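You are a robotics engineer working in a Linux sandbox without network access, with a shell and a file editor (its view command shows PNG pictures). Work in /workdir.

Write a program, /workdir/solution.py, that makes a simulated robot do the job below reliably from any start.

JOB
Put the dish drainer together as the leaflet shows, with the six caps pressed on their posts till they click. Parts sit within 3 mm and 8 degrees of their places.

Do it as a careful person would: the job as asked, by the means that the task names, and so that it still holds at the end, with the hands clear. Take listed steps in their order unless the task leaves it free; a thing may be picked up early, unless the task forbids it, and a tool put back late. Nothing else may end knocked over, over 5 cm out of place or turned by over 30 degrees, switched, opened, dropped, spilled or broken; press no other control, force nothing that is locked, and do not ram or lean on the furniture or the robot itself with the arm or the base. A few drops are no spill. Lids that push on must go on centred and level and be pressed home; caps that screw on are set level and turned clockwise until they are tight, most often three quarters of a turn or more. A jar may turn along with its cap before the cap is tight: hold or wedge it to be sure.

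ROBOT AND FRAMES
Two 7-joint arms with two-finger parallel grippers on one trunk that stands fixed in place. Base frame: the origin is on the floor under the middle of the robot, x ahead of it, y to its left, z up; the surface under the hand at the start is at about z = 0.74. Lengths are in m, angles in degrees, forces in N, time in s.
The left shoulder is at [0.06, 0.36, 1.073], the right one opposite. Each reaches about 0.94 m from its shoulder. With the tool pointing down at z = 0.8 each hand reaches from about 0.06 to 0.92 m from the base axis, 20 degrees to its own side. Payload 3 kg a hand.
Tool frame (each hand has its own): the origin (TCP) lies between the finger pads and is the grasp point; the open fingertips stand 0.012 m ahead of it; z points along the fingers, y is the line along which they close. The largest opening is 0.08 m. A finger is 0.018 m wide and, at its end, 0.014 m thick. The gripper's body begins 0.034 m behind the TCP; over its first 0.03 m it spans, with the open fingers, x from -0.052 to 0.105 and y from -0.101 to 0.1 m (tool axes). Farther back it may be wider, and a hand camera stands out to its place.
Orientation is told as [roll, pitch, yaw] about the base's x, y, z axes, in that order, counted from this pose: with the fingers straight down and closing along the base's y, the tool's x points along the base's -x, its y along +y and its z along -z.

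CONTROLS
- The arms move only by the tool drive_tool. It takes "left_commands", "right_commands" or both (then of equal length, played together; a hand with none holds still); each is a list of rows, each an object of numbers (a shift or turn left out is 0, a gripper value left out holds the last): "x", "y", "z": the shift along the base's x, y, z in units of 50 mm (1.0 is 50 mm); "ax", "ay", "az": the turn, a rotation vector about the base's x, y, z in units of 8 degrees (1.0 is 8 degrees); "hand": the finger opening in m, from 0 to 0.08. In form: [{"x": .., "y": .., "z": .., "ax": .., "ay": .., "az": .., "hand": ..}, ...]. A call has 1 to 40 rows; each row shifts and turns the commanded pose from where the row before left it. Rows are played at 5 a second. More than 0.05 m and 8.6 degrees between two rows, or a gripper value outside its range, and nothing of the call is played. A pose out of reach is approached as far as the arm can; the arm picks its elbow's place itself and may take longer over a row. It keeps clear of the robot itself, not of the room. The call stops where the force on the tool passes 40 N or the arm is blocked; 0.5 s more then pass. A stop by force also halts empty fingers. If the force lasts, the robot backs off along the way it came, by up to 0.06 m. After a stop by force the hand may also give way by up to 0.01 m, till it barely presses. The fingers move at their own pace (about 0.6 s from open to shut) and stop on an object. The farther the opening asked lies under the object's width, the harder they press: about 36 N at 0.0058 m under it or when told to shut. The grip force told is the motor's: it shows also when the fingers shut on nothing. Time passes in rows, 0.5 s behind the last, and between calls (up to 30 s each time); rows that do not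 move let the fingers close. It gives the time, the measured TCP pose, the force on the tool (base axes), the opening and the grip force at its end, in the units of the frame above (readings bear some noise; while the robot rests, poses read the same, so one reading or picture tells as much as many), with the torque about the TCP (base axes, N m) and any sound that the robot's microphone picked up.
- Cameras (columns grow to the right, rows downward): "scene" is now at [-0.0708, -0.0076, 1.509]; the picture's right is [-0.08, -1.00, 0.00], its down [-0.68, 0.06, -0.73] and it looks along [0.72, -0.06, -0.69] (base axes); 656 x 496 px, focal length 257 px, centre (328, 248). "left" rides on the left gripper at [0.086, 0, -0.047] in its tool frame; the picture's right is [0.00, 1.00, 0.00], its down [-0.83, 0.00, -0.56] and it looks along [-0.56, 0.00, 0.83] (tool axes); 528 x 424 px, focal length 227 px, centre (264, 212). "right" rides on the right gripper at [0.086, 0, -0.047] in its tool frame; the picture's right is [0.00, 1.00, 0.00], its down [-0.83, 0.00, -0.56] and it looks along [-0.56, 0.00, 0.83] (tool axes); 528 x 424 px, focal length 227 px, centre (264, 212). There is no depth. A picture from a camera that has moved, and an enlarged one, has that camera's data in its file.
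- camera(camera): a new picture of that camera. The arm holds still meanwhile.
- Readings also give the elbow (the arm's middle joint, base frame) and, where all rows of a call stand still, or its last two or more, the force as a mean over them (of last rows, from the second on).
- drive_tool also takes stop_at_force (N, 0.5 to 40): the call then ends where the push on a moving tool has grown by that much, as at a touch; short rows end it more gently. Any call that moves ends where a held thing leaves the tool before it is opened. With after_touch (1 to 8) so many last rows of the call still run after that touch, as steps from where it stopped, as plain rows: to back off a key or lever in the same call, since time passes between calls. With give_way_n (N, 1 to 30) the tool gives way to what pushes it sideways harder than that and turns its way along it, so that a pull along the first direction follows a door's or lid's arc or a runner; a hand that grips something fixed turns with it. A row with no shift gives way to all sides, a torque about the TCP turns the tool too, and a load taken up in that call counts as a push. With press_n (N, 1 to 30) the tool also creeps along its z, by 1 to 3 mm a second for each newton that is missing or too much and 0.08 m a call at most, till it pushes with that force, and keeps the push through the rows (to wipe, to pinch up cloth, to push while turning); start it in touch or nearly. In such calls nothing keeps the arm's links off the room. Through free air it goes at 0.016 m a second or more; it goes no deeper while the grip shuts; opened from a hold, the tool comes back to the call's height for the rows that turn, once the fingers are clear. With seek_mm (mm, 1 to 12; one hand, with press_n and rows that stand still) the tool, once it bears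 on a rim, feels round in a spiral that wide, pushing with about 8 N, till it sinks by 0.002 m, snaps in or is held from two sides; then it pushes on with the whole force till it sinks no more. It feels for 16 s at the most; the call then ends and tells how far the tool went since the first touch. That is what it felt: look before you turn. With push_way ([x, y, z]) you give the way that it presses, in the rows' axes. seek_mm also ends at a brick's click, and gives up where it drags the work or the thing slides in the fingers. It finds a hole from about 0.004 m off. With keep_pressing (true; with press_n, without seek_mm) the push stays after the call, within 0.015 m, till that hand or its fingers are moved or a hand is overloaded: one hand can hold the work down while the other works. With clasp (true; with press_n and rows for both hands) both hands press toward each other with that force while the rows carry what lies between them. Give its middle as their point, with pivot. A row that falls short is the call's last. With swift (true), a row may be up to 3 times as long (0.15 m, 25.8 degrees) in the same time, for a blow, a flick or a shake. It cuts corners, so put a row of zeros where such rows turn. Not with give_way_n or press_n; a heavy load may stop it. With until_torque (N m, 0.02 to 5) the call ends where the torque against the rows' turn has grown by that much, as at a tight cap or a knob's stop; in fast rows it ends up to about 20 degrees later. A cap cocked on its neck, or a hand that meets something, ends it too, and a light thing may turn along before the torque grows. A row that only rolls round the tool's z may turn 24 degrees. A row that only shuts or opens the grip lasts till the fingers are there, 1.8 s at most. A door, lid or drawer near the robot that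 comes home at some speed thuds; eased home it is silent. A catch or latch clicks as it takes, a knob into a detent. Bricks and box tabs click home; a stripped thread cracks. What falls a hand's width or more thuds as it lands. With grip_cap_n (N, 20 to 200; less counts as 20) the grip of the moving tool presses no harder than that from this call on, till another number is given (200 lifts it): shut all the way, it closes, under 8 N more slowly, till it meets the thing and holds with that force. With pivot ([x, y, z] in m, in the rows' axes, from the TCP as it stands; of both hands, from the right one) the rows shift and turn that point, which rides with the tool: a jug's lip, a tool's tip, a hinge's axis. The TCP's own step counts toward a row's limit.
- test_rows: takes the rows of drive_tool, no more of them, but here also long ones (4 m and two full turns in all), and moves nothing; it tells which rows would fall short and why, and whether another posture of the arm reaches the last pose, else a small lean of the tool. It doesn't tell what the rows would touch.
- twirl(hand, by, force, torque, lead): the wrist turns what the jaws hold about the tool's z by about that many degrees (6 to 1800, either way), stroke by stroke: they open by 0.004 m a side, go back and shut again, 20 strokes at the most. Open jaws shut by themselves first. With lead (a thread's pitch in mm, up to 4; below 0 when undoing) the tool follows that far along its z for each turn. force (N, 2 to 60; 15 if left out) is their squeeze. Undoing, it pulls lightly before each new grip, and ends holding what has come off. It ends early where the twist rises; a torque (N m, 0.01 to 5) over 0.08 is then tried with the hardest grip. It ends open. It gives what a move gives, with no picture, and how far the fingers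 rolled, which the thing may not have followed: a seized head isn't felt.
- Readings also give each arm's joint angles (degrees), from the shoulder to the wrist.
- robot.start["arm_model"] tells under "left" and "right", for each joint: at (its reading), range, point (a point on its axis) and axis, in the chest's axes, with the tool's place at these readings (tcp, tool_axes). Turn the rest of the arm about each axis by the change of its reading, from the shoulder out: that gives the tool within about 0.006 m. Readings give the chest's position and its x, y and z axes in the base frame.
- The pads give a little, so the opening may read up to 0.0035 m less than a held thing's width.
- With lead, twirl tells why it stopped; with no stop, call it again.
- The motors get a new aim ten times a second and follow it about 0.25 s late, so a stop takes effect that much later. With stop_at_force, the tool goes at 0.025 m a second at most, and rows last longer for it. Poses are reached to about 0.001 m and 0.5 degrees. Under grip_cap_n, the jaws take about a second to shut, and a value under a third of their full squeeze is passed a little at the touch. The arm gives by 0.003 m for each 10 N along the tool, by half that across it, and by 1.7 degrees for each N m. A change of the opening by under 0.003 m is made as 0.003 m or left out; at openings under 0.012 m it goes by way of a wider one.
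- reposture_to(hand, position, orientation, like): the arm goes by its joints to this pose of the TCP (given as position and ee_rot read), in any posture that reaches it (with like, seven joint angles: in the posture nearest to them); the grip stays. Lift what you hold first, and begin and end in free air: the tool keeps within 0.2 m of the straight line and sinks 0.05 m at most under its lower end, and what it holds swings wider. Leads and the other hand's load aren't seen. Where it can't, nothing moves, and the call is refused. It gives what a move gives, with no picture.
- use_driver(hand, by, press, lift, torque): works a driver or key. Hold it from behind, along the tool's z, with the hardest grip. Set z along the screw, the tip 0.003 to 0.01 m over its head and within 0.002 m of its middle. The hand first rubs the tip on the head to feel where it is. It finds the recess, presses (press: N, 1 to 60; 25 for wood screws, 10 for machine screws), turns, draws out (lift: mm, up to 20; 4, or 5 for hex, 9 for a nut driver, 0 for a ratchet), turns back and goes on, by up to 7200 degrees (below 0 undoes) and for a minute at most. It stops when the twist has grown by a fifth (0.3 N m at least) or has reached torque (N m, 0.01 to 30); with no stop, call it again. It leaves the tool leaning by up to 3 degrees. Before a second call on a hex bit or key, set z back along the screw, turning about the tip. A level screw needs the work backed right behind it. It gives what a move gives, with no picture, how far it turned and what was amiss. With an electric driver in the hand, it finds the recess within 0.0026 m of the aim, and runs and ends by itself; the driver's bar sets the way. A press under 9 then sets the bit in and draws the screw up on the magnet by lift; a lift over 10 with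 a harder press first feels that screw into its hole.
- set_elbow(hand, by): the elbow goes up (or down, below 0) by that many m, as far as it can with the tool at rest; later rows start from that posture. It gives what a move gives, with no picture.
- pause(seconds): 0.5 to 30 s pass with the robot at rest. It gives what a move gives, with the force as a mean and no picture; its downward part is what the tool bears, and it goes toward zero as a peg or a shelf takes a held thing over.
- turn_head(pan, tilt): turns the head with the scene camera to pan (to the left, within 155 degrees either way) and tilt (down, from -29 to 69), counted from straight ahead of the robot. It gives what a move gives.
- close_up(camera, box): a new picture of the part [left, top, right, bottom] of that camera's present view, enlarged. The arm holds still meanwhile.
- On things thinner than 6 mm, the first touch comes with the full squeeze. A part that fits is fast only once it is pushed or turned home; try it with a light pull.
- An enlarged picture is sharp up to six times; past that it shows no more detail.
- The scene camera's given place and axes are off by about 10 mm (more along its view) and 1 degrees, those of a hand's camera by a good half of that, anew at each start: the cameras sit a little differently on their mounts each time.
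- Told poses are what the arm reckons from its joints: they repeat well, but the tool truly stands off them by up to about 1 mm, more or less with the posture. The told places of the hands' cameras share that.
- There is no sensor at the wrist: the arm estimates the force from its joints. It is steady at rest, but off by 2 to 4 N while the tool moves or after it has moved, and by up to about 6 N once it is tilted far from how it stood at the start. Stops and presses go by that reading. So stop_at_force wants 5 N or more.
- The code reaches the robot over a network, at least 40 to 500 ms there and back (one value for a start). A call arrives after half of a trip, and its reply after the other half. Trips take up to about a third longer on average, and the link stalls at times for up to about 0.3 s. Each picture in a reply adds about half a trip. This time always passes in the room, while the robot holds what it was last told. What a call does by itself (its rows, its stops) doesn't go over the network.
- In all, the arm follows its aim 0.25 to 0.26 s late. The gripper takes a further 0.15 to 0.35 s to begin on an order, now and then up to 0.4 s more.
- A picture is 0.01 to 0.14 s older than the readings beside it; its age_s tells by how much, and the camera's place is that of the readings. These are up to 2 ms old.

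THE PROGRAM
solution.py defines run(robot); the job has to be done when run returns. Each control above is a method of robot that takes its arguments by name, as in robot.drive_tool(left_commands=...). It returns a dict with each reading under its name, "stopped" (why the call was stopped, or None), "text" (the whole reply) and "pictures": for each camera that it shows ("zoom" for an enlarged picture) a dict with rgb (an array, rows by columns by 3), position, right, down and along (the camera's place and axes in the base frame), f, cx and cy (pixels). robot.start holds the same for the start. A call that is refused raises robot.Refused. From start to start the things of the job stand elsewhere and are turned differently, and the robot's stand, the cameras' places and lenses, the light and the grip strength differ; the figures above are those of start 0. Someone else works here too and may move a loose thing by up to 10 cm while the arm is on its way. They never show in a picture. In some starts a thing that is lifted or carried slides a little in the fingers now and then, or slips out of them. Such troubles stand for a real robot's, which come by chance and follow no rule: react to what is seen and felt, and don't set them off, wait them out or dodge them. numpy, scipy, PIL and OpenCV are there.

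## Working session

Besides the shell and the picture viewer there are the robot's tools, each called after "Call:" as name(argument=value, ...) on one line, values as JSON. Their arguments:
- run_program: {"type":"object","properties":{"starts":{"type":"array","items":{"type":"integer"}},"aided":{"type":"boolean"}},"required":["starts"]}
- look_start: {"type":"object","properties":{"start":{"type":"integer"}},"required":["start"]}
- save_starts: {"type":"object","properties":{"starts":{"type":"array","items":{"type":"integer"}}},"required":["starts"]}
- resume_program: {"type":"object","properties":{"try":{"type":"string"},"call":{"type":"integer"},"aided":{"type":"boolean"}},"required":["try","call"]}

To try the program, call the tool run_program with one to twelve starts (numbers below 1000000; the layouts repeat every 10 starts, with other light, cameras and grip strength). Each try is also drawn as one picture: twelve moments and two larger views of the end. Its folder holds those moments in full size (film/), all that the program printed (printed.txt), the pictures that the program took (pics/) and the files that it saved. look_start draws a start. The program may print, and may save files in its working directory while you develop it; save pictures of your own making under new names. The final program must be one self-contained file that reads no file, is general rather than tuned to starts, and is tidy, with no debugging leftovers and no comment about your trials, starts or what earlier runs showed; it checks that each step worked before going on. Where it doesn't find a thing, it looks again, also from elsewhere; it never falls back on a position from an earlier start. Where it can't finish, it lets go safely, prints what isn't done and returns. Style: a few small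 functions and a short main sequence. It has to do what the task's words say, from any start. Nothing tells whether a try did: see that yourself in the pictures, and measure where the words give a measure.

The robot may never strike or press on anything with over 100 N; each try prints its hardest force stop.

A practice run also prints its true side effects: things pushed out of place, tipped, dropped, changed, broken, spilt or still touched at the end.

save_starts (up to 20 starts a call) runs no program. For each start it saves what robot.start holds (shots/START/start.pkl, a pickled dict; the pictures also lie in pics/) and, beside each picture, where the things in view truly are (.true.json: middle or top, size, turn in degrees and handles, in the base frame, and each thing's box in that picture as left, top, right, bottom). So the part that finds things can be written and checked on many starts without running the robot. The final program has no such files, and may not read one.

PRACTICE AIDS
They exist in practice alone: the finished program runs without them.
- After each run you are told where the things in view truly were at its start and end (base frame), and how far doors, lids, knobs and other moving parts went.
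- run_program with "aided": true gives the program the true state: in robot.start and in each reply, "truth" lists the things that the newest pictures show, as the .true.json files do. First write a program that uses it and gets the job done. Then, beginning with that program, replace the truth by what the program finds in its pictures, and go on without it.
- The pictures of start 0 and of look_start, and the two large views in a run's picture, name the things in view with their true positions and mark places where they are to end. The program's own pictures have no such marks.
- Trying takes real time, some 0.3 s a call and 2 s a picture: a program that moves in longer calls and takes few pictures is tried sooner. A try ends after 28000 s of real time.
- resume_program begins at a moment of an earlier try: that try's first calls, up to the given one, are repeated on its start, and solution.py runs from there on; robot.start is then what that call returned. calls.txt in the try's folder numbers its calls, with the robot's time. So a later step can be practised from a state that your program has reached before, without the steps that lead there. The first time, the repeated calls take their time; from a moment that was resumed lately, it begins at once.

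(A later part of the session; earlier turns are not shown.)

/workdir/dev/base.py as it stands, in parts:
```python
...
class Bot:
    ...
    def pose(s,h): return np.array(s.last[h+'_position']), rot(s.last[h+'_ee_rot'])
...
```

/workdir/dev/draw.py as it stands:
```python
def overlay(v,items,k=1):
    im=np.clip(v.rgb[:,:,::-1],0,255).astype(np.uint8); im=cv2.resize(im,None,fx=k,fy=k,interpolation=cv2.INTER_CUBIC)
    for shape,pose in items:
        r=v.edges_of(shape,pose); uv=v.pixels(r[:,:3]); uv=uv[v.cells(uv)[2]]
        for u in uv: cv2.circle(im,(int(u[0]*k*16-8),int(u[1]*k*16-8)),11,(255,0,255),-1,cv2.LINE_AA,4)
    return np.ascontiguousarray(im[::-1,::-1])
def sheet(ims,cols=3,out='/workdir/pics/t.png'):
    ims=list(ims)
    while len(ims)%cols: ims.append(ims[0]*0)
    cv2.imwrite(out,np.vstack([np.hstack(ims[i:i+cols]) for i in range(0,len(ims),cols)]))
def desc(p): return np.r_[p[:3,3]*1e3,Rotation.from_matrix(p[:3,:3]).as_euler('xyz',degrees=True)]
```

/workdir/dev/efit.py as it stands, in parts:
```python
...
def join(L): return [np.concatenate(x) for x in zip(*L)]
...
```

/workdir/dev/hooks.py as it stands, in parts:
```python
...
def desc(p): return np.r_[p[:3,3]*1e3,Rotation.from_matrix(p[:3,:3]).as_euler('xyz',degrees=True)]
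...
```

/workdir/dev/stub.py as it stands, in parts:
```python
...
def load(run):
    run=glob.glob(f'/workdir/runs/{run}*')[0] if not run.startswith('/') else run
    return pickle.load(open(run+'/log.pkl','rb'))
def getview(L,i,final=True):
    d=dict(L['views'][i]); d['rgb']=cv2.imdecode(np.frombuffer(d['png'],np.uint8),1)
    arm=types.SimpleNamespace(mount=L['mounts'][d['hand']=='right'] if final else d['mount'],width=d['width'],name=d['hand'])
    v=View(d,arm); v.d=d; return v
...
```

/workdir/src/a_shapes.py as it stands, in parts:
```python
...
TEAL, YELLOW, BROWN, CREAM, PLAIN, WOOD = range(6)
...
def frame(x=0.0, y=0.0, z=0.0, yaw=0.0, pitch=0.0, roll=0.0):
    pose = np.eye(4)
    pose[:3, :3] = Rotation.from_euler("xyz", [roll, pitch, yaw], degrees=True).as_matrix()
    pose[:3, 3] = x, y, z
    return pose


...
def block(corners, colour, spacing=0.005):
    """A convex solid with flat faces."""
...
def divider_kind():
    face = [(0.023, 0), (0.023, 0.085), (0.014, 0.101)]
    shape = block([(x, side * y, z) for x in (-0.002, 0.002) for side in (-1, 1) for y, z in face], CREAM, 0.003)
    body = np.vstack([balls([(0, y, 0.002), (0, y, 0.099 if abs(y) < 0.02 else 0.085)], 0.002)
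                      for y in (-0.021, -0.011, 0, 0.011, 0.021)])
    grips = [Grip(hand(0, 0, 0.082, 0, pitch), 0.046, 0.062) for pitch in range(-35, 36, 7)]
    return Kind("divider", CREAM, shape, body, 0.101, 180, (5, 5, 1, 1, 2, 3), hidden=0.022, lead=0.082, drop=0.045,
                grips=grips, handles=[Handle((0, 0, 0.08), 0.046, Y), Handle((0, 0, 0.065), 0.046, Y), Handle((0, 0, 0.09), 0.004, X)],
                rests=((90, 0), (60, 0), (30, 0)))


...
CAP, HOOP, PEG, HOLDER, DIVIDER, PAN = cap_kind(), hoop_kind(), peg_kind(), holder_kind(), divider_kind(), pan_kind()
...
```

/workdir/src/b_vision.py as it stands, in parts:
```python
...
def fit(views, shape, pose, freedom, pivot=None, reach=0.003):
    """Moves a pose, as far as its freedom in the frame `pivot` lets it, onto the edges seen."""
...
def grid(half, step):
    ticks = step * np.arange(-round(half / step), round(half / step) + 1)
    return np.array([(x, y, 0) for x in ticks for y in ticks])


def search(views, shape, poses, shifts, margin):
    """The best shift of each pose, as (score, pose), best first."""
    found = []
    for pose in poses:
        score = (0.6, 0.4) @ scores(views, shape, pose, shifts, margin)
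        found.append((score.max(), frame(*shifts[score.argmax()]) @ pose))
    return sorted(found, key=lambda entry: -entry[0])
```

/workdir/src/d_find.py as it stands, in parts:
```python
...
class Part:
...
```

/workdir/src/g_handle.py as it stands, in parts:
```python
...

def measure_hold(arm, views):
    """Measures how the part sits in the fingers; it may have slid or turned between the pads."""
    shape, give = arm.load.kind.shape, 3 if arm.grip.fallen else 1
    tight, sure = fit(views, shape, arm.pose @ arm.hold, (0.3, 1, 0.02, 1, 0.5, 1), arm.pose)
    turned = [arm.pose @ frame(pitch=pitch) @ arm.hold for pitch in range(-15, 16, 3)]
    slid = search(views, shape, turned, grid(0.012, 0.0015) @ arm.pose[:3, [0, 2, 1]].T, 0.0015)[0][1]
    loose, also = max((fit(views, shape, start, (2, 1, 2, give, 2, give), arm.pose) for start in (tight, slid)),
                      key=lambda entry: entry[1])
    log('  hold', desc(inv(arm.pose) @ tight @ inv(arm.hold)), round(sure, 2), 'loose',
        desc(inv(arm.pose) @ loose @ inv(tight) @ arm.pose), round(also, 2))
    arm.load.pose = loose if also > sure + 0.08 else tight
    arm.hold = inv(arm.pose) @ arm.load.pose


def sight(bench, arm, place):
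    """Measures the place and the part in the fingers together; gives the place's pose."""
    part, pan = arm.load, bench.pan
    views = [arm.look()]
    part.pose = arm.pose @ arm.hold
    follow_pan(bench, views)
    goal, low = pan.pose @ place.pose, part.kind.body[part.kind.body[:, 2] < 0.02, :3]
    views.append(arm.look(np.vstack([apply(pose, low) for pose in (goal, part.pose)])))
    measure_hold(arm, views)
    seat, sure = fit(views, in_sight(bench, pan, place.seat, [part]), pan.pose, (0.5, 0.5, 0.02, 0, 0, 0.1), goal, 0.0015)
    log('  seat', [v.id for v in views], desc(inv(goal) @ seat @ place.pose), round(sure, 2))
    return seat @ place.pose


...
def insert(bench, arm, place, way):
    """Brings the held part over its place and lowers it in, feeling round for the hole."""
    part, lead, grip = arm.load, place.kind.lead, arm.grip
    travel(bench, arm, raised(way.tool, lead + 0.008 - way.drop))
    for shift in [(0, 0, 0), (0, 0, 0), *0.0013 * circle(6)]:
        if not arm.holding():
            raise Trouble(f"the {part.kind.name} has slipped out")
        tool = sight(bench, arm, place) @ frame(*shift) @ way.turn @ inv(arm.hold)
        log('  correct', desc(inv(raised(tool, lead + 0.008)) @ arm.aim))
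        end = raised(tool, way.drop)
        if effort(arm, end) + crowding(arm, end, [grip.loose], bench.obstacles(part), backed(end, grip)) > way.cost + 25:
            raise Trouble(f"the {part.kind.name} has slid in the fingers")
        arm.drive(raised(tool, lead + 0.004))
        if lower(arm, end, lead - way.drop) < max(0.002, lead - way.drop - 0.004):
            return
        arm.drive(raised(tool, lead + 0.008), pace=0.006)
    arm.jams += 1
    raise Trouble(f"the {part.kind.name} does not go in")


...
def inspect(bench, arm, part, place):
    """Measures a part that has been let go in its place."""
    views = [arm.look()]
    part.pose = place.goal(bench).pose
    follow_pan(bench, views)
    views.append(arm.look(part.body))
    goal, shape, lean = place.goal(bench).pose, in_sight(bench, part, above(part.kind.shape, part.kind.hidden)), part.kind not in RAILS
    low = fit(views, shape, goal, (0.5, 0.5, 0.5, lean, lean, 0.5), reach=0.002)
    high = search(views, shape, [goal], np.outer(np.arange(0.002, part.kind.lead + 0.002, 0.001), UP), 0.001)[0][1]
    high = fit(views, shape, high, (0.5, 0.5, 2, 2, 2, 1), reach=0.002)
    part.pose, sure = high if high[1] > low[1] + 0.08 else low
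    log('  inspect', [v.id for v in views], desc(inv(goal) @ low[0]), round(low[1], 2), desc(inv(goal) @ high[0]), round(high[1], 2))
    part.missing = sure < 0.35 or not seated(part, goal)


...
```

```bash
cd /workdir; cat dev/hooks.py dev/slip.py dev/key.sh dev/bench.py dev/resume.py dev/show.py; ls runs | tail -30
```

```text
# ================================================================ dev hooks
import pickle as _pickle, time as _time, traceback as _tb, types as _types
np.set_printoptions(precision=2, suppress=True, linewidth=200)
def desc(p): return np.r_[p[:3,3]*1e3,Rotation.from_matrix(p[:3,:3]).as_euler('xyz',degrees=True)]
def tdesc(p): return desc(p@np.diag([-1.,1,-1,1]))
_LOG={'views':[],'states':[]}
_calls=[0]
import sys,io; _OUT=io.StringIO()
class _Spy:
    def __init__(s,r): s._r=r; s.start=r.start; s.Refused=r.Refused
    def __getattr__(s,n):
        f=getattr(s._r,n)
        def g(**k):
            _calls[0]+=1
            r=f(**k)
            if r.get('stopped'): print('   call',_calls[0],'t',r.get('clock'),'STOP',str(r['stopped'])[:150])
            t=r['text'].lower()
            for w in ('click','thud','crack','sound','heard'):
                if w in t: i=t.index(w); print('   call',_calls[0],'SOUND',r.get('heard')); break
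            return r
        return g
_vinit=View.__init__
def _vi(s,picture,arm):
    _vinit(s,picture,arm); s.id=len(_LOG['views'])
    d={k:v for k,v in picture.items() if k!='rgb'}; d['png']=cv2.imencode('.png',picture['rgb'])[1].tobytes()
    d.update(hand=arm.name,width=arm.width,mount=arm.mount,call=_calls[0],hold=arm.hold if arm.load else None,
             parts=[(p.kind.name,p.pose,p.place,p is arm.load) for p in _B[0].parts])
    _LOG['views'].append(d)
View.__init__=_vi
_B=[None]
_binit=Bench.__init__
def _bi(s,robot): _binit(s,robot); _B[0]=s
Bench.__init__=_bi
_cal=calibrate
def calibrate(arm,views,parts):
    try: _cal(arm,views,parts)
    finally: print('cal',arm.name,[v.id for v in views],desc(inv(MOUNT)@arm.mount),np.array([[support([v],p.shape,p.pose) for p in parts] for v in views]).mean(1))
_run=run
def run(robot):
    t=_time.time(); _so=sys.stdout; sys.stdout=_OUT
    try: _run(_Spy(robot))
    except Exception: print(_tb.format_exc())
    finally:
        _LOG['parts']=[(p.kind.name,p.pose,p.place) for p in _B[0].parts]
        _LOG['fixed']=_B[0].fixed; _LOG['front']=_B[0].front; _LOG['mounts']=[a.mount for a in _B[0].arms]; _LOG['wall']=_B[0].right.wall
        _pickle.dump(_LOG,open('log.pkl','wb')); open('log.txt','w').write(_OUT.getvalue()); sys.stdout=_so; print('calls',_calls[0],'views',len(_LOG['views']),'real',round(_time.time()-t),'mounted',len(_B[0].mounted()),'troubles',_OUT.getvalue().count('TROUBLE'),_OUT.getvalue()[-70:].split('\n')[-2])
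def log(*a): print(*a)
_RESUME=None
def checkpoint(bench,todo):
    if not bench.mounted(): return
    _LOG['states'].append(dict(call=_calls[0],fixed=bench.fixed.round(4).tolist(),front=float(bench.front),parts=[(p.kind.name,p.pose.tolist(),None if p.place is None else p.place.tolist(),p.stray) for p in bench.parts],
        arms=[dict(mount=a.mount.tolist(),bias=a.bias.tolist(),aim=a.aim.tolist(),wall=float(a.wall),opening=float(a.opening)) for a in bench.arms]))
def restore(bench,todo):
    if _RESUME is None: return False
    K={k.name:k for k in (PLATE_RAIL,CUP_RAIL,CAP,HOOP,PEG,HOLDER,DIVIDER,PAN,MAT)}
    bench.parts=[Part(K[e[0]],np.array(e[1]),None if e[2] is None else np.array(e[2]),snapped=e[2] is not None,stray=len(e)>3 and e[3]) for e in _RESUME['parts']]
    bench.fixed=np.array(_RESUME['fixed']); bench.front=_RESUME['front']
    todo[:]=[pl for pl in todo if not any(np.allclose(pl.pose,p.place) for p in bench.mounted())]
    for a,d in zip(bench.arms,_RESUME['arms']):
        for k,v in d.items(): setattr(a,k,np.array(v) if isinstance(v,list) else v)
    bench.left.robot.start.setdefault('pictures',{})
    for h in ('left','right'): bench.left.robot.start['pictures'][h]=dict(f=226.8,rgb=np.zeros((424,528,3)))
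    _calls[0]=_RESUME['call']
    return True
def force(arm): return arm.text[arm.text.index(arm.name+'_ft'):].split('\n')[0].split(':')[1]


# ---- dev only: emulated drops (the fingers open in mid carry)
_rng=[None]; _picks={}; _due=[False]; _SL={}
_pick=pick
def pick(bench,move):
    if _rng[0] is None:
        _rng[0]=r=np.random.default_rng(int(abs(sum(bench.left.robot.start['left_position']))*1e5)+_SEED)
        for k,(n,p) in _WHICH.items():
            if r.random()<p: _SL[k]=int(r.integers(n))
        log('SLIPS',_SL)
    _pick(bench,move); k=move.part.kind.name; _picks[k]=_picks.get(k,-1)+1
    _due[0]=_SL.get(k)==_picks[k]
_drive=Arm.drive
def _dr(s,*poses,**o):
    if _due[0] and s.load and len(poses)>4:
        _due[0]=False; k=max(1,int(len(poses)*_rng[0].uniform(.1,.45)))
        _drive(s,*poses[:k]); s.opening=min(s.width+.014,.08); _drive(s,*poses[k:k+2],pace=.02); s.fingers(0.0)
        log('EMULATED DROP',s.load.kind.name,desc(s.pose@s.hold)); return False
    return _drive(s,*poses,**o)
Arm.drive=_dr
_SEED=0
_WHICH={'plate rail':(2,.3),'cup rail':(1,.2),'cap':(6,.8),'hoop':(6,1),'peg':(3,.9),'holder':(1,.4),'divider':(1,.5)}
#!/bin/bash
# key.sh RUN [from] [n]: condensed trouble log
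grep -E "EMULATED|TROUBLE|NO WAY|closer|relocate pan|STOP|Traceback|Error|call [0-9]+ cost .* put \[.{25,40} -?[4-9][0-9]\.[0-9 ]* +-?[0-9.]+ *\]$|cost [0-9.]+ [1-9]" runs/$1*/log.txt | grep -v "changed by as much" | sed -E 's/([0-9])\.[0-9]*([] ])/\1\2/g; s/ +/ /g; s/\[ /[/g; s/ \]/]/g; s/did not get where it was sent/stopped/; s/stopped in row.*hand\): //;s/EMULATED //;s/TROUBLE the/T/' | grep -v "^T .* arm stopped" | uniq | tail -n +${2:-1} | head -${3:-40} | cut -c1-105
exec(open('/workdir/dev/stub.py').read())
def log(*a): pass
def mkbench(L,parts=None):
    st=pickle.load(open('/workdir/shots/0/start.pkl','rb')); b=Bench(types.SimpleNamespace(start=st)); b.right.wall=L.get('wall',-.65)
    b.parts=getparts([v for v in L['views'] if any(p[0]=='pan' for p in v['parts'])][0]['parts'])
    b.fixed=keep_out(b,np.mean([m.middle for m in b.all(MAT)],axis=0)); b.parts=getparts(parts or L['parts']); b.front=L.get('front') or b.pan.pose[0,3]-.105
    return b
def state(L,n): return [s for s in L['states'] if sum(p[2] is not None for p in s['parts'])==n][0]
def at(run,n):
    L=load(run); return mkbench(L,[(e[0],np.array(e[1]),None if e[2] is None else np.array(e[2])) for e in state(L,n)['parts']])
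confirmed=lambda *a: True
def said(m): return m and f"{m.take.arm.name} c{m.cost:.1f} take{m.take.cost:.1f} rest{m.put.goal.cost} {tdesc(m.take.tool).round()} put {tdesc(m.put.tool).round()} drop{m.put.drop:.3f} o{m.grip.opening:.3f} s{m.grip.slide:.3f}"
def why(arm,pose,opening,b,skip):
    out=[]
    for name,o in [(p.kind.name,p.body) for p in b.parts if p is not skip]+[('fixed',b.fixed)]:
        local=apply(inv(pose),o[:,:3]); boxes=np.vstack([PALM,finger_boxes(opening)])
        d=norm(np.maximum(np.maximum(boxes[:,0]-local[:,None],local[:,None]-boxes[:,1]),0),axis=2)-o[:,3:]
        out.append((round(d.min()*1e3,1),name,int(d.min(0).argmin())))
    w=arm.wrist(pose); _,r,low=apply(pose,PALM_CORNERS).min(0)
    out+= [(round((low-TABLE-.006)*1e3,1),'table',0),(round((r-arm.wall)*1e3,1),'wall',0),(round((w[1]-.08-arm.wall)*1e3,1),'wristwall',0)]
    o=min(out); return f"{o[0]} {o[1]}{o[2]} reach {arm.spare_reach(pose):.3f} w {arm.wound(pose):.0f}"
def lay(b,kind,A,xy):
    body=body_at(kind,A); return frame(*(xy-body[:,:2].mean(0)),b.floor(np.r_[xy,0])-(body[:,2]-body[:,3]).min())@A
import warnings; warnings.simplefilter('ignore')
# resume.py RUN n : writes dev/state.py (a hook) for the checkpoint with n parts mounted
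exec(open('/workdir/dev/bench.py').read())
L=load(sys.argv[1]); s=dict(state(L,int(sys.argv[2])))
if 'fixed' not in s: b=mkbench(L); s.update(fixed=b.fixed.round(4).tolist(),front=float(b.front))
open('/workdir/dev/state.py','w').write('_RESUME='+repr(s)+'\n'); print('call',s['call'])
# show.py RUN ids [cols] [raw] : overlays of the parts as known at the NEXT view
exec(open('/workdir/dev/stub.py').read())
L=load(sys.argv[1]); ims=[]; mode=sys.argv[4] if len(sys.argv)>4 else ''
for i in map(int,sys.argv[2].split(',')):
    v=getview(L,i); j=i+1
    while j<len(L['views']) and L['views'][j]['call']==L['views'][j-1]['call']+1: j+=1
    nxt=L['views'][j] if j<len(L['views']) and mode!='final' else None
    E=nxt['parts'] if nxt else L['parts']; items=[]
    for e in E:
        p=Part(KINDS[e[0]],e[1])
        if nxt and e[3] and v.d['hold'] is not None: p.pose=v.tool@nxt['hold']
        items.append((p.shape,p.pose))
    im=overlay(v,[] if mode=='raw' else items); cv2.putText(im,f"{i} c{v.d['call']}",(5,18),0,.6,(0,255,255),2); ims.append(im)
sheet(ims,int(sys.argv[3]) if len(sys.argv)>3 else 3)
013_start15
014_start15
015_start15
016_start15
017_start15
018_start15
019_start15
020_start15
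021_start20
021_start22
021_start23
022_start30
022_start31
022_start32
022_start33
022_start34
022_start36
022_start37
022_start38
022_start39
023_start30
023_start31
023_start32
023_start33
023_start34
023_start35
023_start36
023_start37
023_start38
023_start39
```

```bash
cd /workdir && cat dev/stub.py dev/t20.py; grep -n "divider" runs/023_start33/log.txt | head; tail -30 runs/023_start33/log.txt | cut -c1-200
```

```text
import sys,types,pickle,glob,json,time,numpy as np,cv2
exec(''.join(open(f).read() for f in sorted(glob.glob('/workdir/src/[a-z]_*.py'))),globals())
np.set_printoptions(precision=2,suppress=True,linewidth=180)
def mkarm(cal=(0,)*6,w=.08):
    c=np.array(cal)*1e-3
    return types.SimpleNamespace(mount=MOUNT@twist(np.r_[c[:3],-c[3:]]),width=w,name='x')
exec(open('/workdir/dev/draw.py').read(),globals())
KINDS={k.name:k for k in (PLATE_RAIL,CUP_RAIL,CAP,HOOP,PEG,HOLDER,DIVIDER,PAN,MAT)}
def load(run):
    run=glob.glob(f'/workdir/runs/{run}*')[0] if not run.startswith('/') else run
    return pickle.load(open(run+'/log.pkl','rb'))
def getview(L,i,final=True):
    d=dict(L['views'][i]); d['rgb']=cv2.imdecode(np.frombuffer(d['png'],np.uint8),1)
    arm=types.SimpleNamespace(mount=L['mounts'][d['hand']=='right'] if final else d['mount'],width=d['width'],name=d['hand'])
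    v=View(d,arm); v.d=d; return v
def getparts(entries): return [Part(KINDS[e[0]],e[1],e[2]) for e in entries]
def tdesc(p): return desc(p@np.diag([-1.,1,-1,1]))
exec(open('/workdir/dev/stub.py').read())
L=load('023_start33'); ims=[]
vs=[getview(L,i) for i in (157,158)]; hold=vs[1].d['hold']; T=vs[1].tool
for yaw in (-9,-6,-3,0,3,6,9):
    p,s=fit(vs,DIVIDER.shape,T@hold@frame(yaw=yaw),(2,1,2,1,2,5),T); print(yaw,desc(inv(T@hold)@p),round(s,2))
vs2=[getview(L,i) for i in (155,156)]; d=[p for p in getparts(vs2[1].d['parts']) if p.kind is DIVIDER][0]
for yaw in (-9,-6,-3,0,3,6,9):
    q,s=fit(vs2,d.shape,d.pose@frame(yaw=yaw),d.freedom); print(yaw,desc(q),round(s,2))
def dots(v,shape,pose,k=2):
    im=overlay(v,[],k)[::-1,::-1].copy(); rows=v.edges_of(shape,pose); pts,pl,su=v.trace(rows,.0008); m,px=misses(v,pts,pl)
    for u,s_,mm,p_ in zip(v.pixels(pts),su,m,px): cv2.circle(im,(int(u[0]*k),int(u[1]*k)),2,(0,255,0) if s_>.5 and abs(mm)<max(.0005,.8*p_) else (0,0,255) if s_<.5 else (255,0,0),-1)
    return im[::-1,::-1][:,200:860]
sheet([dots(vs[0],DIVIDER.shape,T@hold),dots(vs[1],DIVIDER.shape,T@hold),dots(vs2[0],d.shape,d.pose)],3)
270:divider left call 480 cost 5.7 0.0 [864.03 306.67 826.34   0.29  -7.67  -4.1 ] 0.062 0.0 put [676.24 -79.69 863.21   0.    -7.     0.81]
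  grasp 150 [-0.06 -0.28  0.06 -0.02  0.12 -0.06] 0.7
  width 0.0536
  way 1.7 0.0 0.012 [676.95 -79.43 843.23   0.    -0.12   0.9 ]
  pan 151 [-0.7   0.01  0.06 -0.    0.   -0.09] 0.56
  hold [ 0.28  0.17  0.    0.17  0.13 -0.32] 0.71 loose [ 0.    0.01  0.03  0.01  0.02 -0.01] 0.72
  seat [151, 152] [ 0.02  0.01  0.    0.    0.   -0.  ] 0.36
  correct [-0.81  0.53  0.12  0.23  0.14 -0.45]
  short -1.1 [ 0.02 -0.22]  [1.2, 0.9, 2.4]
  pan 153 [ 0.11 -0.21 -0.02  0.   -0.    0.01] 0.48
  inspect [153, 154] [-0.27  0.08  0.07 -0.06  0.24 -0.13] 0.62 [-0.27  0.08  0.09 -0.06  0.24 -0.13] 0.62
NO WAY cap
divider left call 480 cost 5.7 0.0 [864.03 306.67 826.34   0.29  -7.67  -4.1 ] 0.062 0.0 put [676.24 -79.69 863.21   0.    -7.     0.81]
  follow [155] [-0.38 -0.37  0.28 -0.25  0.65 -1.16] 0.69
  grasp 156 [ 0.55  0.16 -0.71 -0.32 -0.84 -2.61] 0.67
  width 0.0448
  way 4.0 0.0 0.03 [676.86 -79.68 862.56   0.    -6.17   0.81]
  pan 157 [ 0.12 -0.06  0.11 -0.   -0.    0.08] 0.49
  hold [-0.03  0.34  0.   -0.1   0.33 -0.45] 0.67 loose [-0.62  0.02  0.83 -0.    0.75 -0.35] 0.66
  seat [157, 158] [-0.16  0.2   0.   -0.    0.   -0.02] 0.62
  correct [ 0.41  0.25 -0.17  0.04  0.49 -0.23]
   call 492 t 822.1 STOP stopped in row 5 (left hand): the force on the tool changed by as much as was asked; the commanded pose now lies on the row's line, as far along as th
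  short 50.2 [-0.31 -0.01]  [0.4, 0.2, 1.0]
   call 493 t 823.5 STOP stopped in row 4 (left hand): the force on the tool changed by as much as was asked; the commanded pose now lies on the row's line, as far along as th
  short 49.1 [-0.01 -0.01]  [0.5, -0.4, 0.0]
   call 494 t 824.9 STOP stopped in row 4 (left hand): the force on the tool changed by as much as was asked; the commanded pose now lies on the row's line, as far along as th
  short 46.5 [ 0.49 -1.01]  [0.9, 0.5, 0.9]
  pan 159 [-0.18  0.03  0.03 -0.    0.    0.01] 0.49
  inspect [159, 160] [-0.05 -0.03 -0.04  0.16 -0.55  0.03] 0.39 [ 0.04 -0.03  2.3   0.05  0.59  0.23] 0.21
NO WAY cap
Not done: cap not put in.
```

```bash
cd /workdir && for r in runs/02[0-3]_*; do f=$r/log.txt; [ -f $f ] || f=$r/printed.txt; echo $r; grep -A12 "^divider" $f | grep -E "follow|grasp|hold|short|inspect" | cut -c1-190 | head -8; done 2>/dev/null | head -120
```

```text
runs/020_start15
  follow [24] [-0.31  2.02  1.27  0.38 -1.04 -3.48] 0.84
  grasp 25 [ 1.02  0.92 -0.64 -0.14 -0.91 -0.43] 0.77
  hold [ 0.03  0.24  0.   -0.52  0.48 -1.17] 0.79 loose [-0.49 -0.01  0.11 -0.21  0.45 -0.84] 0.79
  short -1.2 [-0.25 -0.71]  [0.9, -0.6, 3.1]
  inspect [28, 29] [ 0.06  0.07  0.92 -0.58  0.81 -0.37] 0.68
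runs/021_start20
runs/021_start22
runs/021_start23
runs/022_start30
  follow [141] [-0.3   0.01 -0.31 -0.25  0.03 -4.15] 0.77
  grasp 142 [-0.2   0.74  0.05  0.39 -0.22  1.44] 0.72
  hold [-0.13  0.33  0.   -0.01 -0.2  -0.48] 0.79 loose [-0.66 -0.01  0.36 -0.3   0.53 -0.9 ] 0.8
  short -1.4 [ 0.04 -0.66]  [0.7, -1.7, 0.5]
  inspect [145, 146] [ 0.07  0.21  0.72 -0.53  0.26 -0.14] 0.59 [ 0.02  0.13  0.93 -0.58  0.81 -0.34] 0.57
runs/022_start31
runs/022_start32
runs/022_start33
runs/022_start34
  follow [145] [ 0.66  1.42  0.65 -0.37 -1.08 -0.9 ] 0.83
  grasp 146 [ 0.14  0.02 -0.22 -0.12 -0.11  0.41] 0.75
  hold [ 0.19  0.12  0.   -0.63  0.57 -0.19] 0.74 loose [ 0.03 -0.06  0.24 -0.17 -0.07 -0.16] 0.74
  short -1.2 [0.36 0.09]  [1.8, -0.3, -0.9]
  inspect [149, 150] [ 0.19  0.03  0.5  -0.17  0.62  0.07] 0.76 [ 0.08  0.08  0.86 -0.19  0.27  0.05] 0.75
runs/022_start36
runs/022_start37
runs/022_start38
  follow [145] [-1.02  1.26  0.27  0.07  0.73 -3.16] 0.72
  grasp 146 [-1.38 -0.29  0.32 -0.07 -0.69 -1.34] 0.66
  hold [-0.03 -0.19 -0.   -0.04  0.01 -0.08] 0.59 loose [-2.   -0.19  2.08 -0.22  2.98 -0.3 ] 0.71
  short -0.9 [0.52 0.53]  [1.2, -1.1, 0.4]
  inspect [149, 150] [ 0.13 -0.1   0.89  0.25  0.27  0.03] 0.79 [ 0.06 -0.12  1.44  0.21 -0.08  0.15] 0.79
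runs/022_start39
runs/023_start30
runs/023_start31
  follow [210] [ 0.47  1.06  1.9   0.15 -1.14 -1.69] 0.77
  grasp 211 [ 0.66 -0.11 -0.28 -0.3  -0.52 -0.34] 0.72
runs/023_start32
  follow [261] [ 1.58  0.18 -0.25 -0.12  0.12 -1.08] 0.78
  grasp 262 [-0.25  0.51 -0.34 -0.11 -0.55 -1.07] 0.68
  hold [ 0.01  0.06 -0.    0.61  0.2   0.59] 0.82 loose [ 0.21 -0.06 -0.34 -0.05 -0.1   0.1 ] 0.83
  short -0.4 [0.   0.46]  [-0.6, -0.9, -1.1]
  inspect [265, 266] [ 0.2   0.4   0.75 -0.83  0.88 -0.32] 0.78 [-0.02  0.16  4.17 -0.29 -1.13 -0.32] 0.64
runs/023_start33
  follow [155] [-0.38 -0.37  0.28 -0.25  0.65 -1.16] 0.69
  grasp 156 [ 0.55  0.16 -0.71 -0.32 -0.84 -2.61] 0.67
  hold [-0.03  0.34  0.   -0.1   0.33 -0.45] 0.67 loose [-0.62  0.02  0.83 -0.    0.75 -0.35] 0.66
  short 50.2 [-0.31 -0.01]  [0.4, 0.2, 1.0]
  short 49.1 [-0.01 -0.01]  [0.5, -0.4, 0.0]
runs/023_start34
  follow [165] [-0.86  1.26  0.62  0.1   1.07 -1.06] 0.68
  grasp 166 [-0.21  0.51 -0.08  0.1   0.35  0.73] 0.59
runs/023_start35
runs/023_start36
  follow [219] [0.14 0.68 0.3  0.12 0.18 0.95] 0.84
  grasp 220 [-0.38  0.47 -0.56  0.35 -0.91  0.7 ] 0.73
  hold [ 0.13 -0.18  0.    0.27  0.43  0.73] 0.78 loose [-0.83  0.27  0.4   0.36  0.61  0.53] 0.79
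  short -0.3 [0.17 0.11]  [-2.0, 0.2, 1.5]
  inspect [223, 224] [ 0.1   0.16  0.48 -0.28  0.31 -0.18] 0.69 [ 0.02  0.13  1.   -0.31 -0.02 -0.44] 0.69
runs/023_start37
runs/023_start38
  follow [213] [ 0.55  0.32  0.02 -0.18 -0.4  -0.63] 0.73
  grasp 214 [-0.04  0.15 -0.38 -0.14 -0.52 -0.5 ] 0.67
  hold [-0.08 -0.24 -0.   -0.27  0.43 -0.17] 0.77 loose [ 0.05 -0.01 -0.1  -0.01  0.    0.01] 0.75
  short -0.4 [ 0.55 -0.03]  [0.7, -1.1, 0.6]
  inspect [217, 218] [-0.02  0.    0.14 -0.01 -0.01  0.01] 0.77 [-0.02 -0.01  0.37 -0.03 -0.13  0.06] 0.76
runs/023_start39
```

```bash
cd /workdir && cat > dev/t21.py <<'E'
exec(open('/workdir/dev/stub.py').read())
import itertools
face = [(0.021, 0),(0.023, 0.002), (0.023, 0.085), (0.014, 0.101)]
sh2 = block([(x, side * y, z) for x in (-0.002, 0.002) for side in (-1, 1) for y, z in face], CREAM, 0.003)
for run,ids in (('022_start30',(143,144)),('022_start34',(147,148)),('022_start38',(147,148)),('023_start32',(263,264)),('023_start33',(157,158)),('023_start36',(221,222)),('023_start38',(215,216))):
    L=load(run); vs=[getview(L,i) for i in ids]; hold=vs[1].d['hold']; T=vs[1].tool
    print(run)
    for sh in (DIVIDER.shape,sh2):
        out=[]
        for yaw in (-4,0,4):
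            p,s=fit(vs,sh,T@frame(yaw=yaw)@hold,(0.3,1,.02,1,.5,5),T); out.append(f"{desc(inv(T@hold)@p).round(1)} {s:.2f}")
        print('  ',' | '.join(out))
E
python3 dev/t21.py
```

```text
022_start30
   [ 0.4 -0.1  0.  -0.3 -0.2  2.1] 0.81 | [ 0.4 -0.1  0.  -0.3 -0.2  2. ] 0.81 | [ 0.4 -0.   0.  -0.3 -0.2  1.9] 0.81
   [ 0.4 -0.1  0.  -0.2 -0.2  2.3] 0.82 | [ 0.4 -0.1  0.  -0.2 -0.2  2.2] 0.82 | [ 0.4 -0.1  0.  -0.2 -0.2  2.1] 0.82
022_start34
   [-1.   0.8 -0.1  0.5  0.6  0.6] 0.73 | [-1.   0.8 -0.1  0.5  0.6  0.5] 0.74 | [-1.   0.8 -0.1  0.5  0.6  0.5] 0.74
   [-1.   0.8 -0.1  0.5  0.6  0.6] 0.76 | [-1.   0.8 -0.1  0.5  0.6  0.6] 0.76 | [-1.   0.8 -0.1  0.5  0.6  0.5] 0.76
022_start38
   [-0.8 -0.8 -0.  -0.   0.4  8.2] 0.60 | [-1.   0.3 -0.  -0.   0.5 -6.4] 0.58 | [-1.   0.3 -0.  -0.   0.5 -6.6] 0.59
   [-0.7 -0.8 -0.   0.   0.4  7.9] 0.60 | [-0.9  0.3 -0.  -0.   0.5 -6.1] 0.58 | [-0.9  0.3 -0.  -0.   0.5 -6.3] 0.58
023_start32
   [-0.3 -0.4 -0.  -0.4  0.2 -1. ] 0.82 | [-0.3 -0.4 -0.  -0.4  0.2 -1. ] 0.83 | [-0.3 -0.4 -0.  -0.4  0.2 -1.1] 0.83
   [-0.3 -0.4 -0.  -0.4  0.2 -1. ] 0.85 | [-0.3 -0.4 -0.  -0.4  0.2 -1. ] 0.85 | [-0.3 -0.4 -0.  -0.4  0.2 -1.1] 0.84
023_start33
   [-1.5  0.  -0.  -0.   0.9  6.2] 0.77 | [-1.5  0.  -0.  -0.   0.9  6.1] 0.77 | [-1.5  0.  -0.   0.   0.9  6.1] 0.77
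   [-1.5 -0.  -0.   0.   0.9  6.2] 0.78 | [-1.5 -0.  -0.   0.   0.9  6.2] 0.78 | [-1.5 -0.   0.   0.   1.   6.1] 0.78
023_start36
   [-0.8 -0.3 -0.  -0.1  0.5 -1.3] 0.78 | [-0.8 -0.3 -0.  -0.1  0.5 -1.5] 0.78 | [-0.8 -0.3 -0.  -0.1  0.5 -1.7] 0.77
   [-0.8 -0.3 -0.  -0.1  0.5 -1.4] 0.81 | [-0.8 -0.3 -0.  -0.1  0.5 -1.5] 0.81 | [-0.8 -0.3 -0.  -0.1  0.5 -1.6] 0.80
023_start38
   [-0.5  0.1  0.   0.2  0.4  0.4] 0.75 | [-0.5  0.1  0.   0.2  0.4  0.3] 0.76 | [-0.5  0.1  0.   0.2  0.4  0.2] 0.77
   [-0.5  0.1  0.   0.2  0.4  0.4] 0.76 | [-0.6  0.1  0.   0.3  0.4  0.4] 0.76 | [-0.5  0.1  0.   0.3  0.4  0.3] 0.76
```

```bash
cd /workdir && python3 - <<'E'
import re
p='src/a_shapes.py'; s=open(p).read()
s=s.replace("face = [(0.023, 0), (0.023, 0.085), (0.014, 0.101)]","face = [(0.021, 0), (0.023, 0.002), (0.023, 0.085), (0.014, 0.101)]")
open(p,'w').write(s)
p='src/g_handle.py'; s=open(p).read()
old=s[s.index("def measure_hold"):s.index("def sight")]
new='''def measure_hold(arm, views):
    """Measures how the part sits in the fingers; it may have slid or turned between the pads."""
    shape, known = arm.load.kind.shape, arm.pose @ arm.hold
    give, swivel = 3 if arm.grip.fallen else 1, 5 if arm.load.kind is DIVIDER else 1
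    tight, sure = fit(views, shape, known, (0.3, 1, 0.02, 1, 0.5, swivel), arm.pose)
    turned = [arm.pose @ frame(pitch=pitch) @ arm.hold for pitch in range(-15, 16, 3)]
    slid = search(views, shape, turned, grid(0.012, 0.0015) @ arm.pose[:3, [0, 2, 1]].T, 0.0015)[0][1]
    loose, also = max((fit(views, shape, start, (2, 1, 2, give, 2, max(give, swivel)), arm.pose) for start in (known, slid)),
                      key=lambda entry: entry[1])
    log('  hold', desc(inv(arm.pose) @ tight @ inv(arm.hold)), round(sure, 2), 'loose',
        desc(inv(arm.pose) @ loose @ inv(tight) @ arm.pose), round(also, 2))
    arm.load.pose = loose if also > sure + 0.08 else tight
    arm.hold = inv(arm.pose) @ arm.load.pose


'''
s=s.replace(old,new)
s=s.replace("< max(0.002, lead - way.drop - 0.004):","< np.clip(lead - way.drop - 0.004, 0.002, 0.016):")
open(p,'w').write(s)
E
cat > dev/t21.py <<'E'
exec(open('/workdir/dev/stub.py').read())
def log(*a): print('   ',*a)
for run,ids in (('022_start30',(143,144)),('022_start34',(147,148)),('022_start38',(147,148)),('023_start32',(263,264)),('023_start33',(157,158)),('023_start36',(221,222)),('023_start38',(215,216))):
    L=load(run); vs=[getview(L,i) for i in ids]; hold=vs[1].d['hold']; T=vs[1].tool
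    print(run)
    arm=types.SimpleNamespace(load=Part(DIVIDER,None),pose=T,hold=hold,grip=DIVIDER.grips[0])
    measure_hold(arm,vs); print('     ->',desc(inv(hold)@arm.hold))
E
python3 dev/t21.py
```

```text
022_start30
      hold [-0.13  0.24  0.   -0.56 -0.19 -2.14] 0.82 loose [-0.69 -0.02  0.44 -0.12  0.49 -0.17] 0.82
     -> [ 0.37 -0.08  0.05 -0.24 -0.17  2.2 ]
022_start34
      hold [ 0.19  0.11  0.   -0.71  0.57 -0.26] 0.76 loose [-0.03 -0.03  0.23 -0.07 -0.01 -0.05] 0.77
     -> [-0.99  0.82 -0.08  0.5   0.57  0.56]
022_start38
      hold [0.23 0.4  0.   0.69 0.44 6.07] 0.58 loose [ 0.93 -0.72  4.92 -0.77 -1.13 -6.75] 0.82
     -> [ 0.21 -0.17 -5.    0.11 -0.61  0.7 ]
023_start32
      hold [ 0.01  0.07 -0.    0.69  0.21  0.83] 0.85 loose [-0.33  0.01 -0.23 -0.01  0.35  0.02] 0.85
     -> [-0.32 -0.44 -0.   -0.36  0.21 -1.02]
023_start33
      hold [ 0.2   0.2   0.   -0.67  0.91 -6.13] 0.78 loose [ 0.05  0.01  0.36  0.03 -0.17  0.19] 0.75
     -> [-1.53 -0.   -0.    0.01  0.94  6.16]
023_start36
      hold [ 0.14 -0.13  0.    0.45  0.48  1.45] 0.81 loose [-0.89  0.23  0.41  0.22  0.6   0.11] 0.82
     -> [-0.82 -0.28 -0.03 -0.11  0.48 -1.51]
023_start38
      hold [-0.07 -0.26 -0.   -0.29  0.44 -0.32] 0.76 loose [-0.06 -0.02 -0.07 -0.    0.07  0.04] 0.75
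     -> [-0.55  0.1   0.01  0.26  0.44  0.35]
```

```bash
cd /workdir && sed -i 's/part.missing = sure < 0.35 or not seated(part, goal)/part.missing = sure < (0.35 if part.kind in RAILS else 0.45) or not seated(part, goal)/' src/g_handle.py && dev/key.sh 023_start37 1 70
```

```text
T plate rail is not where it was call 61
 closer [30, 31, 32, 33] [676 389 745 -0 0 178] 1.03
T plate rail is not where it was call 101
 closer [45, 46, 47, 48] [622 390 745 0 -0 -1] 1.02
T cup rail is not where it was call 148
 closer [62, 63, 64, 65] [661 390 745 -0 0 178] 1.11
cap right call 187 cost 12 0 [715 -273 762 -0 42 90] 0 0 put [724 182 805 -0 42 -134]
T fingers missed the cap call 258
 closer [96, 97, 98, 99] [591 -182 745 -0 0 4] 0.92
T fingers missed the cap call 286
 closer [106, 107, 108, 109] [593 -183 744 0 0 123] 0.92
DROP cap [690 -67 813 -0 0 -88]
 closer [116, 117, 118, 119] [708 -116 786 -173 0 -1] 0.92
cap left call 340 cost 82 58 [708 -115 778 -8 41 174] 0 0 put [689 431 765 12 -18 -138]
T fingers met something at the cap call 344
 closer [125, 126, 127, 128] [741 -90 773 6 1 -10] 0.95
T cap is not where it was call 387
 closer [140, 141, 142, 143] [713 -124 785 -179 -6 84] 0.91
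T cap is not where it was call 408
 closer [149, 150, 151, 152] [853 -346 746 5 0 -5] 0.8
NO WAY cap
T hoop is not where it was call 431
 closer [158, 159, 160, 161] [685 -274 755 0 -6 88] 0.83
T hoop is not where it was call 452
 closer [167, 168, 169, 170] [737 -274 755 -0 -6 88] 0.83
T hoop is not where it was call 473
 closer [176, 177, 178, 179] [842 -276 754 -0 -6 88] 0.78
T hoop is not where it was call 494
 closer [185, 186, 187, 188] [790 -276 754 0 -5 88] 0.77
DROP hoop [786 -133 862 0 4 -60]
 closer [195, 196, 197, 198] [893 -277 753 0 -6 88] 0.79
cap right call 561 cost 85 74 [713 -124 777 0 36 90] 0 0 put [644 -198 765 8 -19 7]
T fingers met something at the cap call 565
 closer [210, 211, 212, 213] [714 -125 785 -178 -6 77] 0.92
cap right call 584 cost 95 74 [714 -124 777 -5 41 131] 0 0 put [644 -198 762 2 -15 13]
T fingers met something at the cap call 588
 closer [219, 220, 221, 222] [714 -125 785 -173 -0 0] 0.92
NO WAY cap
cap right call 628 cost 79 59 [714 -124 777 -0 42 90] 0 0 put [764 -228 765 -12 -12 155]
T fingers met something at the cap call 632
 closer [234, 235, 236, 237] [714 -125 785 -177 -5 66] 0.91
cap right call 651 cost 82 59 [714 -124 777 -5 41 131] 0 0 put [764 -228 765 -8 -15 151]
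T fingers met something at the cap call 655
 closer [243, 244, 245, 246] [714 -125 785 -179 -6 82] 0.93
NO WAY cap
cap right call 695 cost 71 59 [714 -124 777 0 -24 89] 0 0 put [674 -228 765 9 43 -22]
T fingers met something at the cap call 699
 closer [258, 259, 260, 261] [714 -125 786 -173 0 -0] 0.92
cap right call 718 cost 70 59 [714 -124 778 -0 36 89] 0 0 put [674 -228 762 -0 -19 147]
T fingers met something at the cap call 722
 closer [267, 268, 269, 270] [714 -125 785 -179 -6 83] 0.93
cap right call 741 cost 75 59 [714 -124 777 -5 41 131] 0 0 put [674 -228 762 -5 -15 151]
T fingers met something at the cap call 745
 closer [276, 277, 278, 279] [714 -125 785 -174 1 -16] 0.93
cap right call 764 cost 84 59 [714 -124 778 -4 -23 136] 0 0 put [674 -228 762 2 42 -30]
T fingers met something at the cap call 768
 closer [285, 286, 287, 288] [714 -125 785 -173 0 0] 0.92
cap right call 787 cost 97 59 [714 -124 777 5 41 -41] 0 0 put [674 -228 765 0 -24 146]
T fingers met something at the cap call 791
 closer [294, 295, 296, 297] [714 -125 785 -173 0 1] 0.93
NO WAY cap
T hoop is not where it was call 812
 closer [309, 310, 311, 312] [757 -307 758 -92 0 -141] 0.87
T hoop is not where it was call 847
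 closer [318, 319, 320, 321] [947 -278 753 0 6 -91] 0.79
T fingers met something at the cap call 889
 closer [333, 334, 335, 336] [854 -346 745 5 0 -4] 0.97
T fingers met something at the cap call 912
 closer [342, 343, 344, 345] [854 -346 745 -4 -3 145] 0.97
cap right call 952 cost 71 59 [714 -124 777 0 36 90] 0 0 put [674 -228 762 1 -19 146]
```

```bash
cd /workdir && dev/key.sh 023_start32 1 50; echo; dev/key.sh 023_start31 1 30
```

```text
T plate rail is not where it was call 61
 closer [30, 31, 32, 33] [700 328 744 -0 0 179] 0.98
T fingers met something at the plate rail call 84
 closer [39, 40, 41, 42] [700 328 744 0 0 179] 0.98
T fingers met something at the plate rail call 107
 closer [48, 49, 50, 51] [700 328 744 -0 0 179] 0.98
T plate rail is not where it was call 128
 closer [57, 58, 59, 60] [646 328 745 -0 0 179] 1.02
T fingers met something at the plate rail call 170
 closer [72, 73, 74, 75] [700 328 745 -0 0 179] 1.02
T fingers met something at the plate rail call 193
 closer [81, 82, 83, 84] [700 328 745 0 -0 -0] 1.01
T fingers met something at the plate rail call 216
 closer [90, 91, 92, 93] [700 328 745 0 -1 -0] 1.03
T fingers met something at the plate rail call 239
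 closer [99, 100, 101, 102] [700 328 744 -0 1 179] 1.02
T cup rail is not where it was call 284
 closer [116, 117, 118, 119] [738 348 744 -0 0 -1] 1.06
DROP cap [662 -168 813 0 -0 -19]
 closer [140, 141, 142, 143] [664 -228 744 -0 0 -21] 0.99
T cap is too tight to take this way call 468
DROP hoop [765 -319 809 -0 1 72]
 closer [201, 202, 203, 204] [780 -341 751 91 -0 -97] 0.82
hoop right call 620 cost 13 0 [722 -293 760 0 42 172] 0 0 put [723 -62 838 0 -49 89]
DROP holder [821 298 888 -0 -0 7]
 closer [251, 252, 253, 254] [880 371 745 -0 0 0] 0.82

T cup rail is not where it was call 97
 closer [42, 43, 44, 45] [639 235 745 -0 -0 0] 0.98
cap right call 220 cost 9 0 [781 -434 763 -0 42 90] 0 0 put [650 -176 805 -0 42 89]
DROP cap [746 -365 813 -0 -0 90]
 closer [82, 83, 84, 85] [768 -404 745 0 -0 0] 0.97
T fingers met something at the cap call 275
 closer [97, 98, 99, 100] [788 -585 745 -0 -0 -4] 0.96
 call 297 t 623 STOP the force on the tool passed its limit at 40 N (the readings are from after the stop
T fingers met something at the cap call 297
 call 309 t 650 STOP the force on the tool passed its limit at 40 N (the readings are from after the stop
 closer [111, 112, 113, 114] [788 -584 745 -0 -0 -7] 0.96
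NO WAY cap
 call 348 t 729 STOP the force on the tool passed its limit at 40 N (the readings are from after the stop
 call 354 t 739 STOP the force on the tool passed its limit at 40 N (the readings are from after the stop
T fingers met something at the cap call 354
 call 366 t 764 STOP the force on the tool passed its limit at 40 N (the readings are from after the stop
 closer [131, 132, 133, 134] [788 -585 745 0 0 -176] 0.96
T cap is too tight to take this way call 387
DROP hoop [770 -333 809 0 0 -47]
 closer [166, 167, 168, 169] [783 -383 752 -92 0 121] 0.85
hoop right call 516 cost 17 0 [750 -448 759 0 -24 31] 0 0 put [649 -160 838 0 68 -90]
DROP peg [657 34 871 0 0 -33]
 closer [194, 195, 196, 197] [719 73 748 48 32 -72] 0.48
NO WAY peg
DROP divider [824 59 881 -0 -0 -0]
NO WAY divider
```

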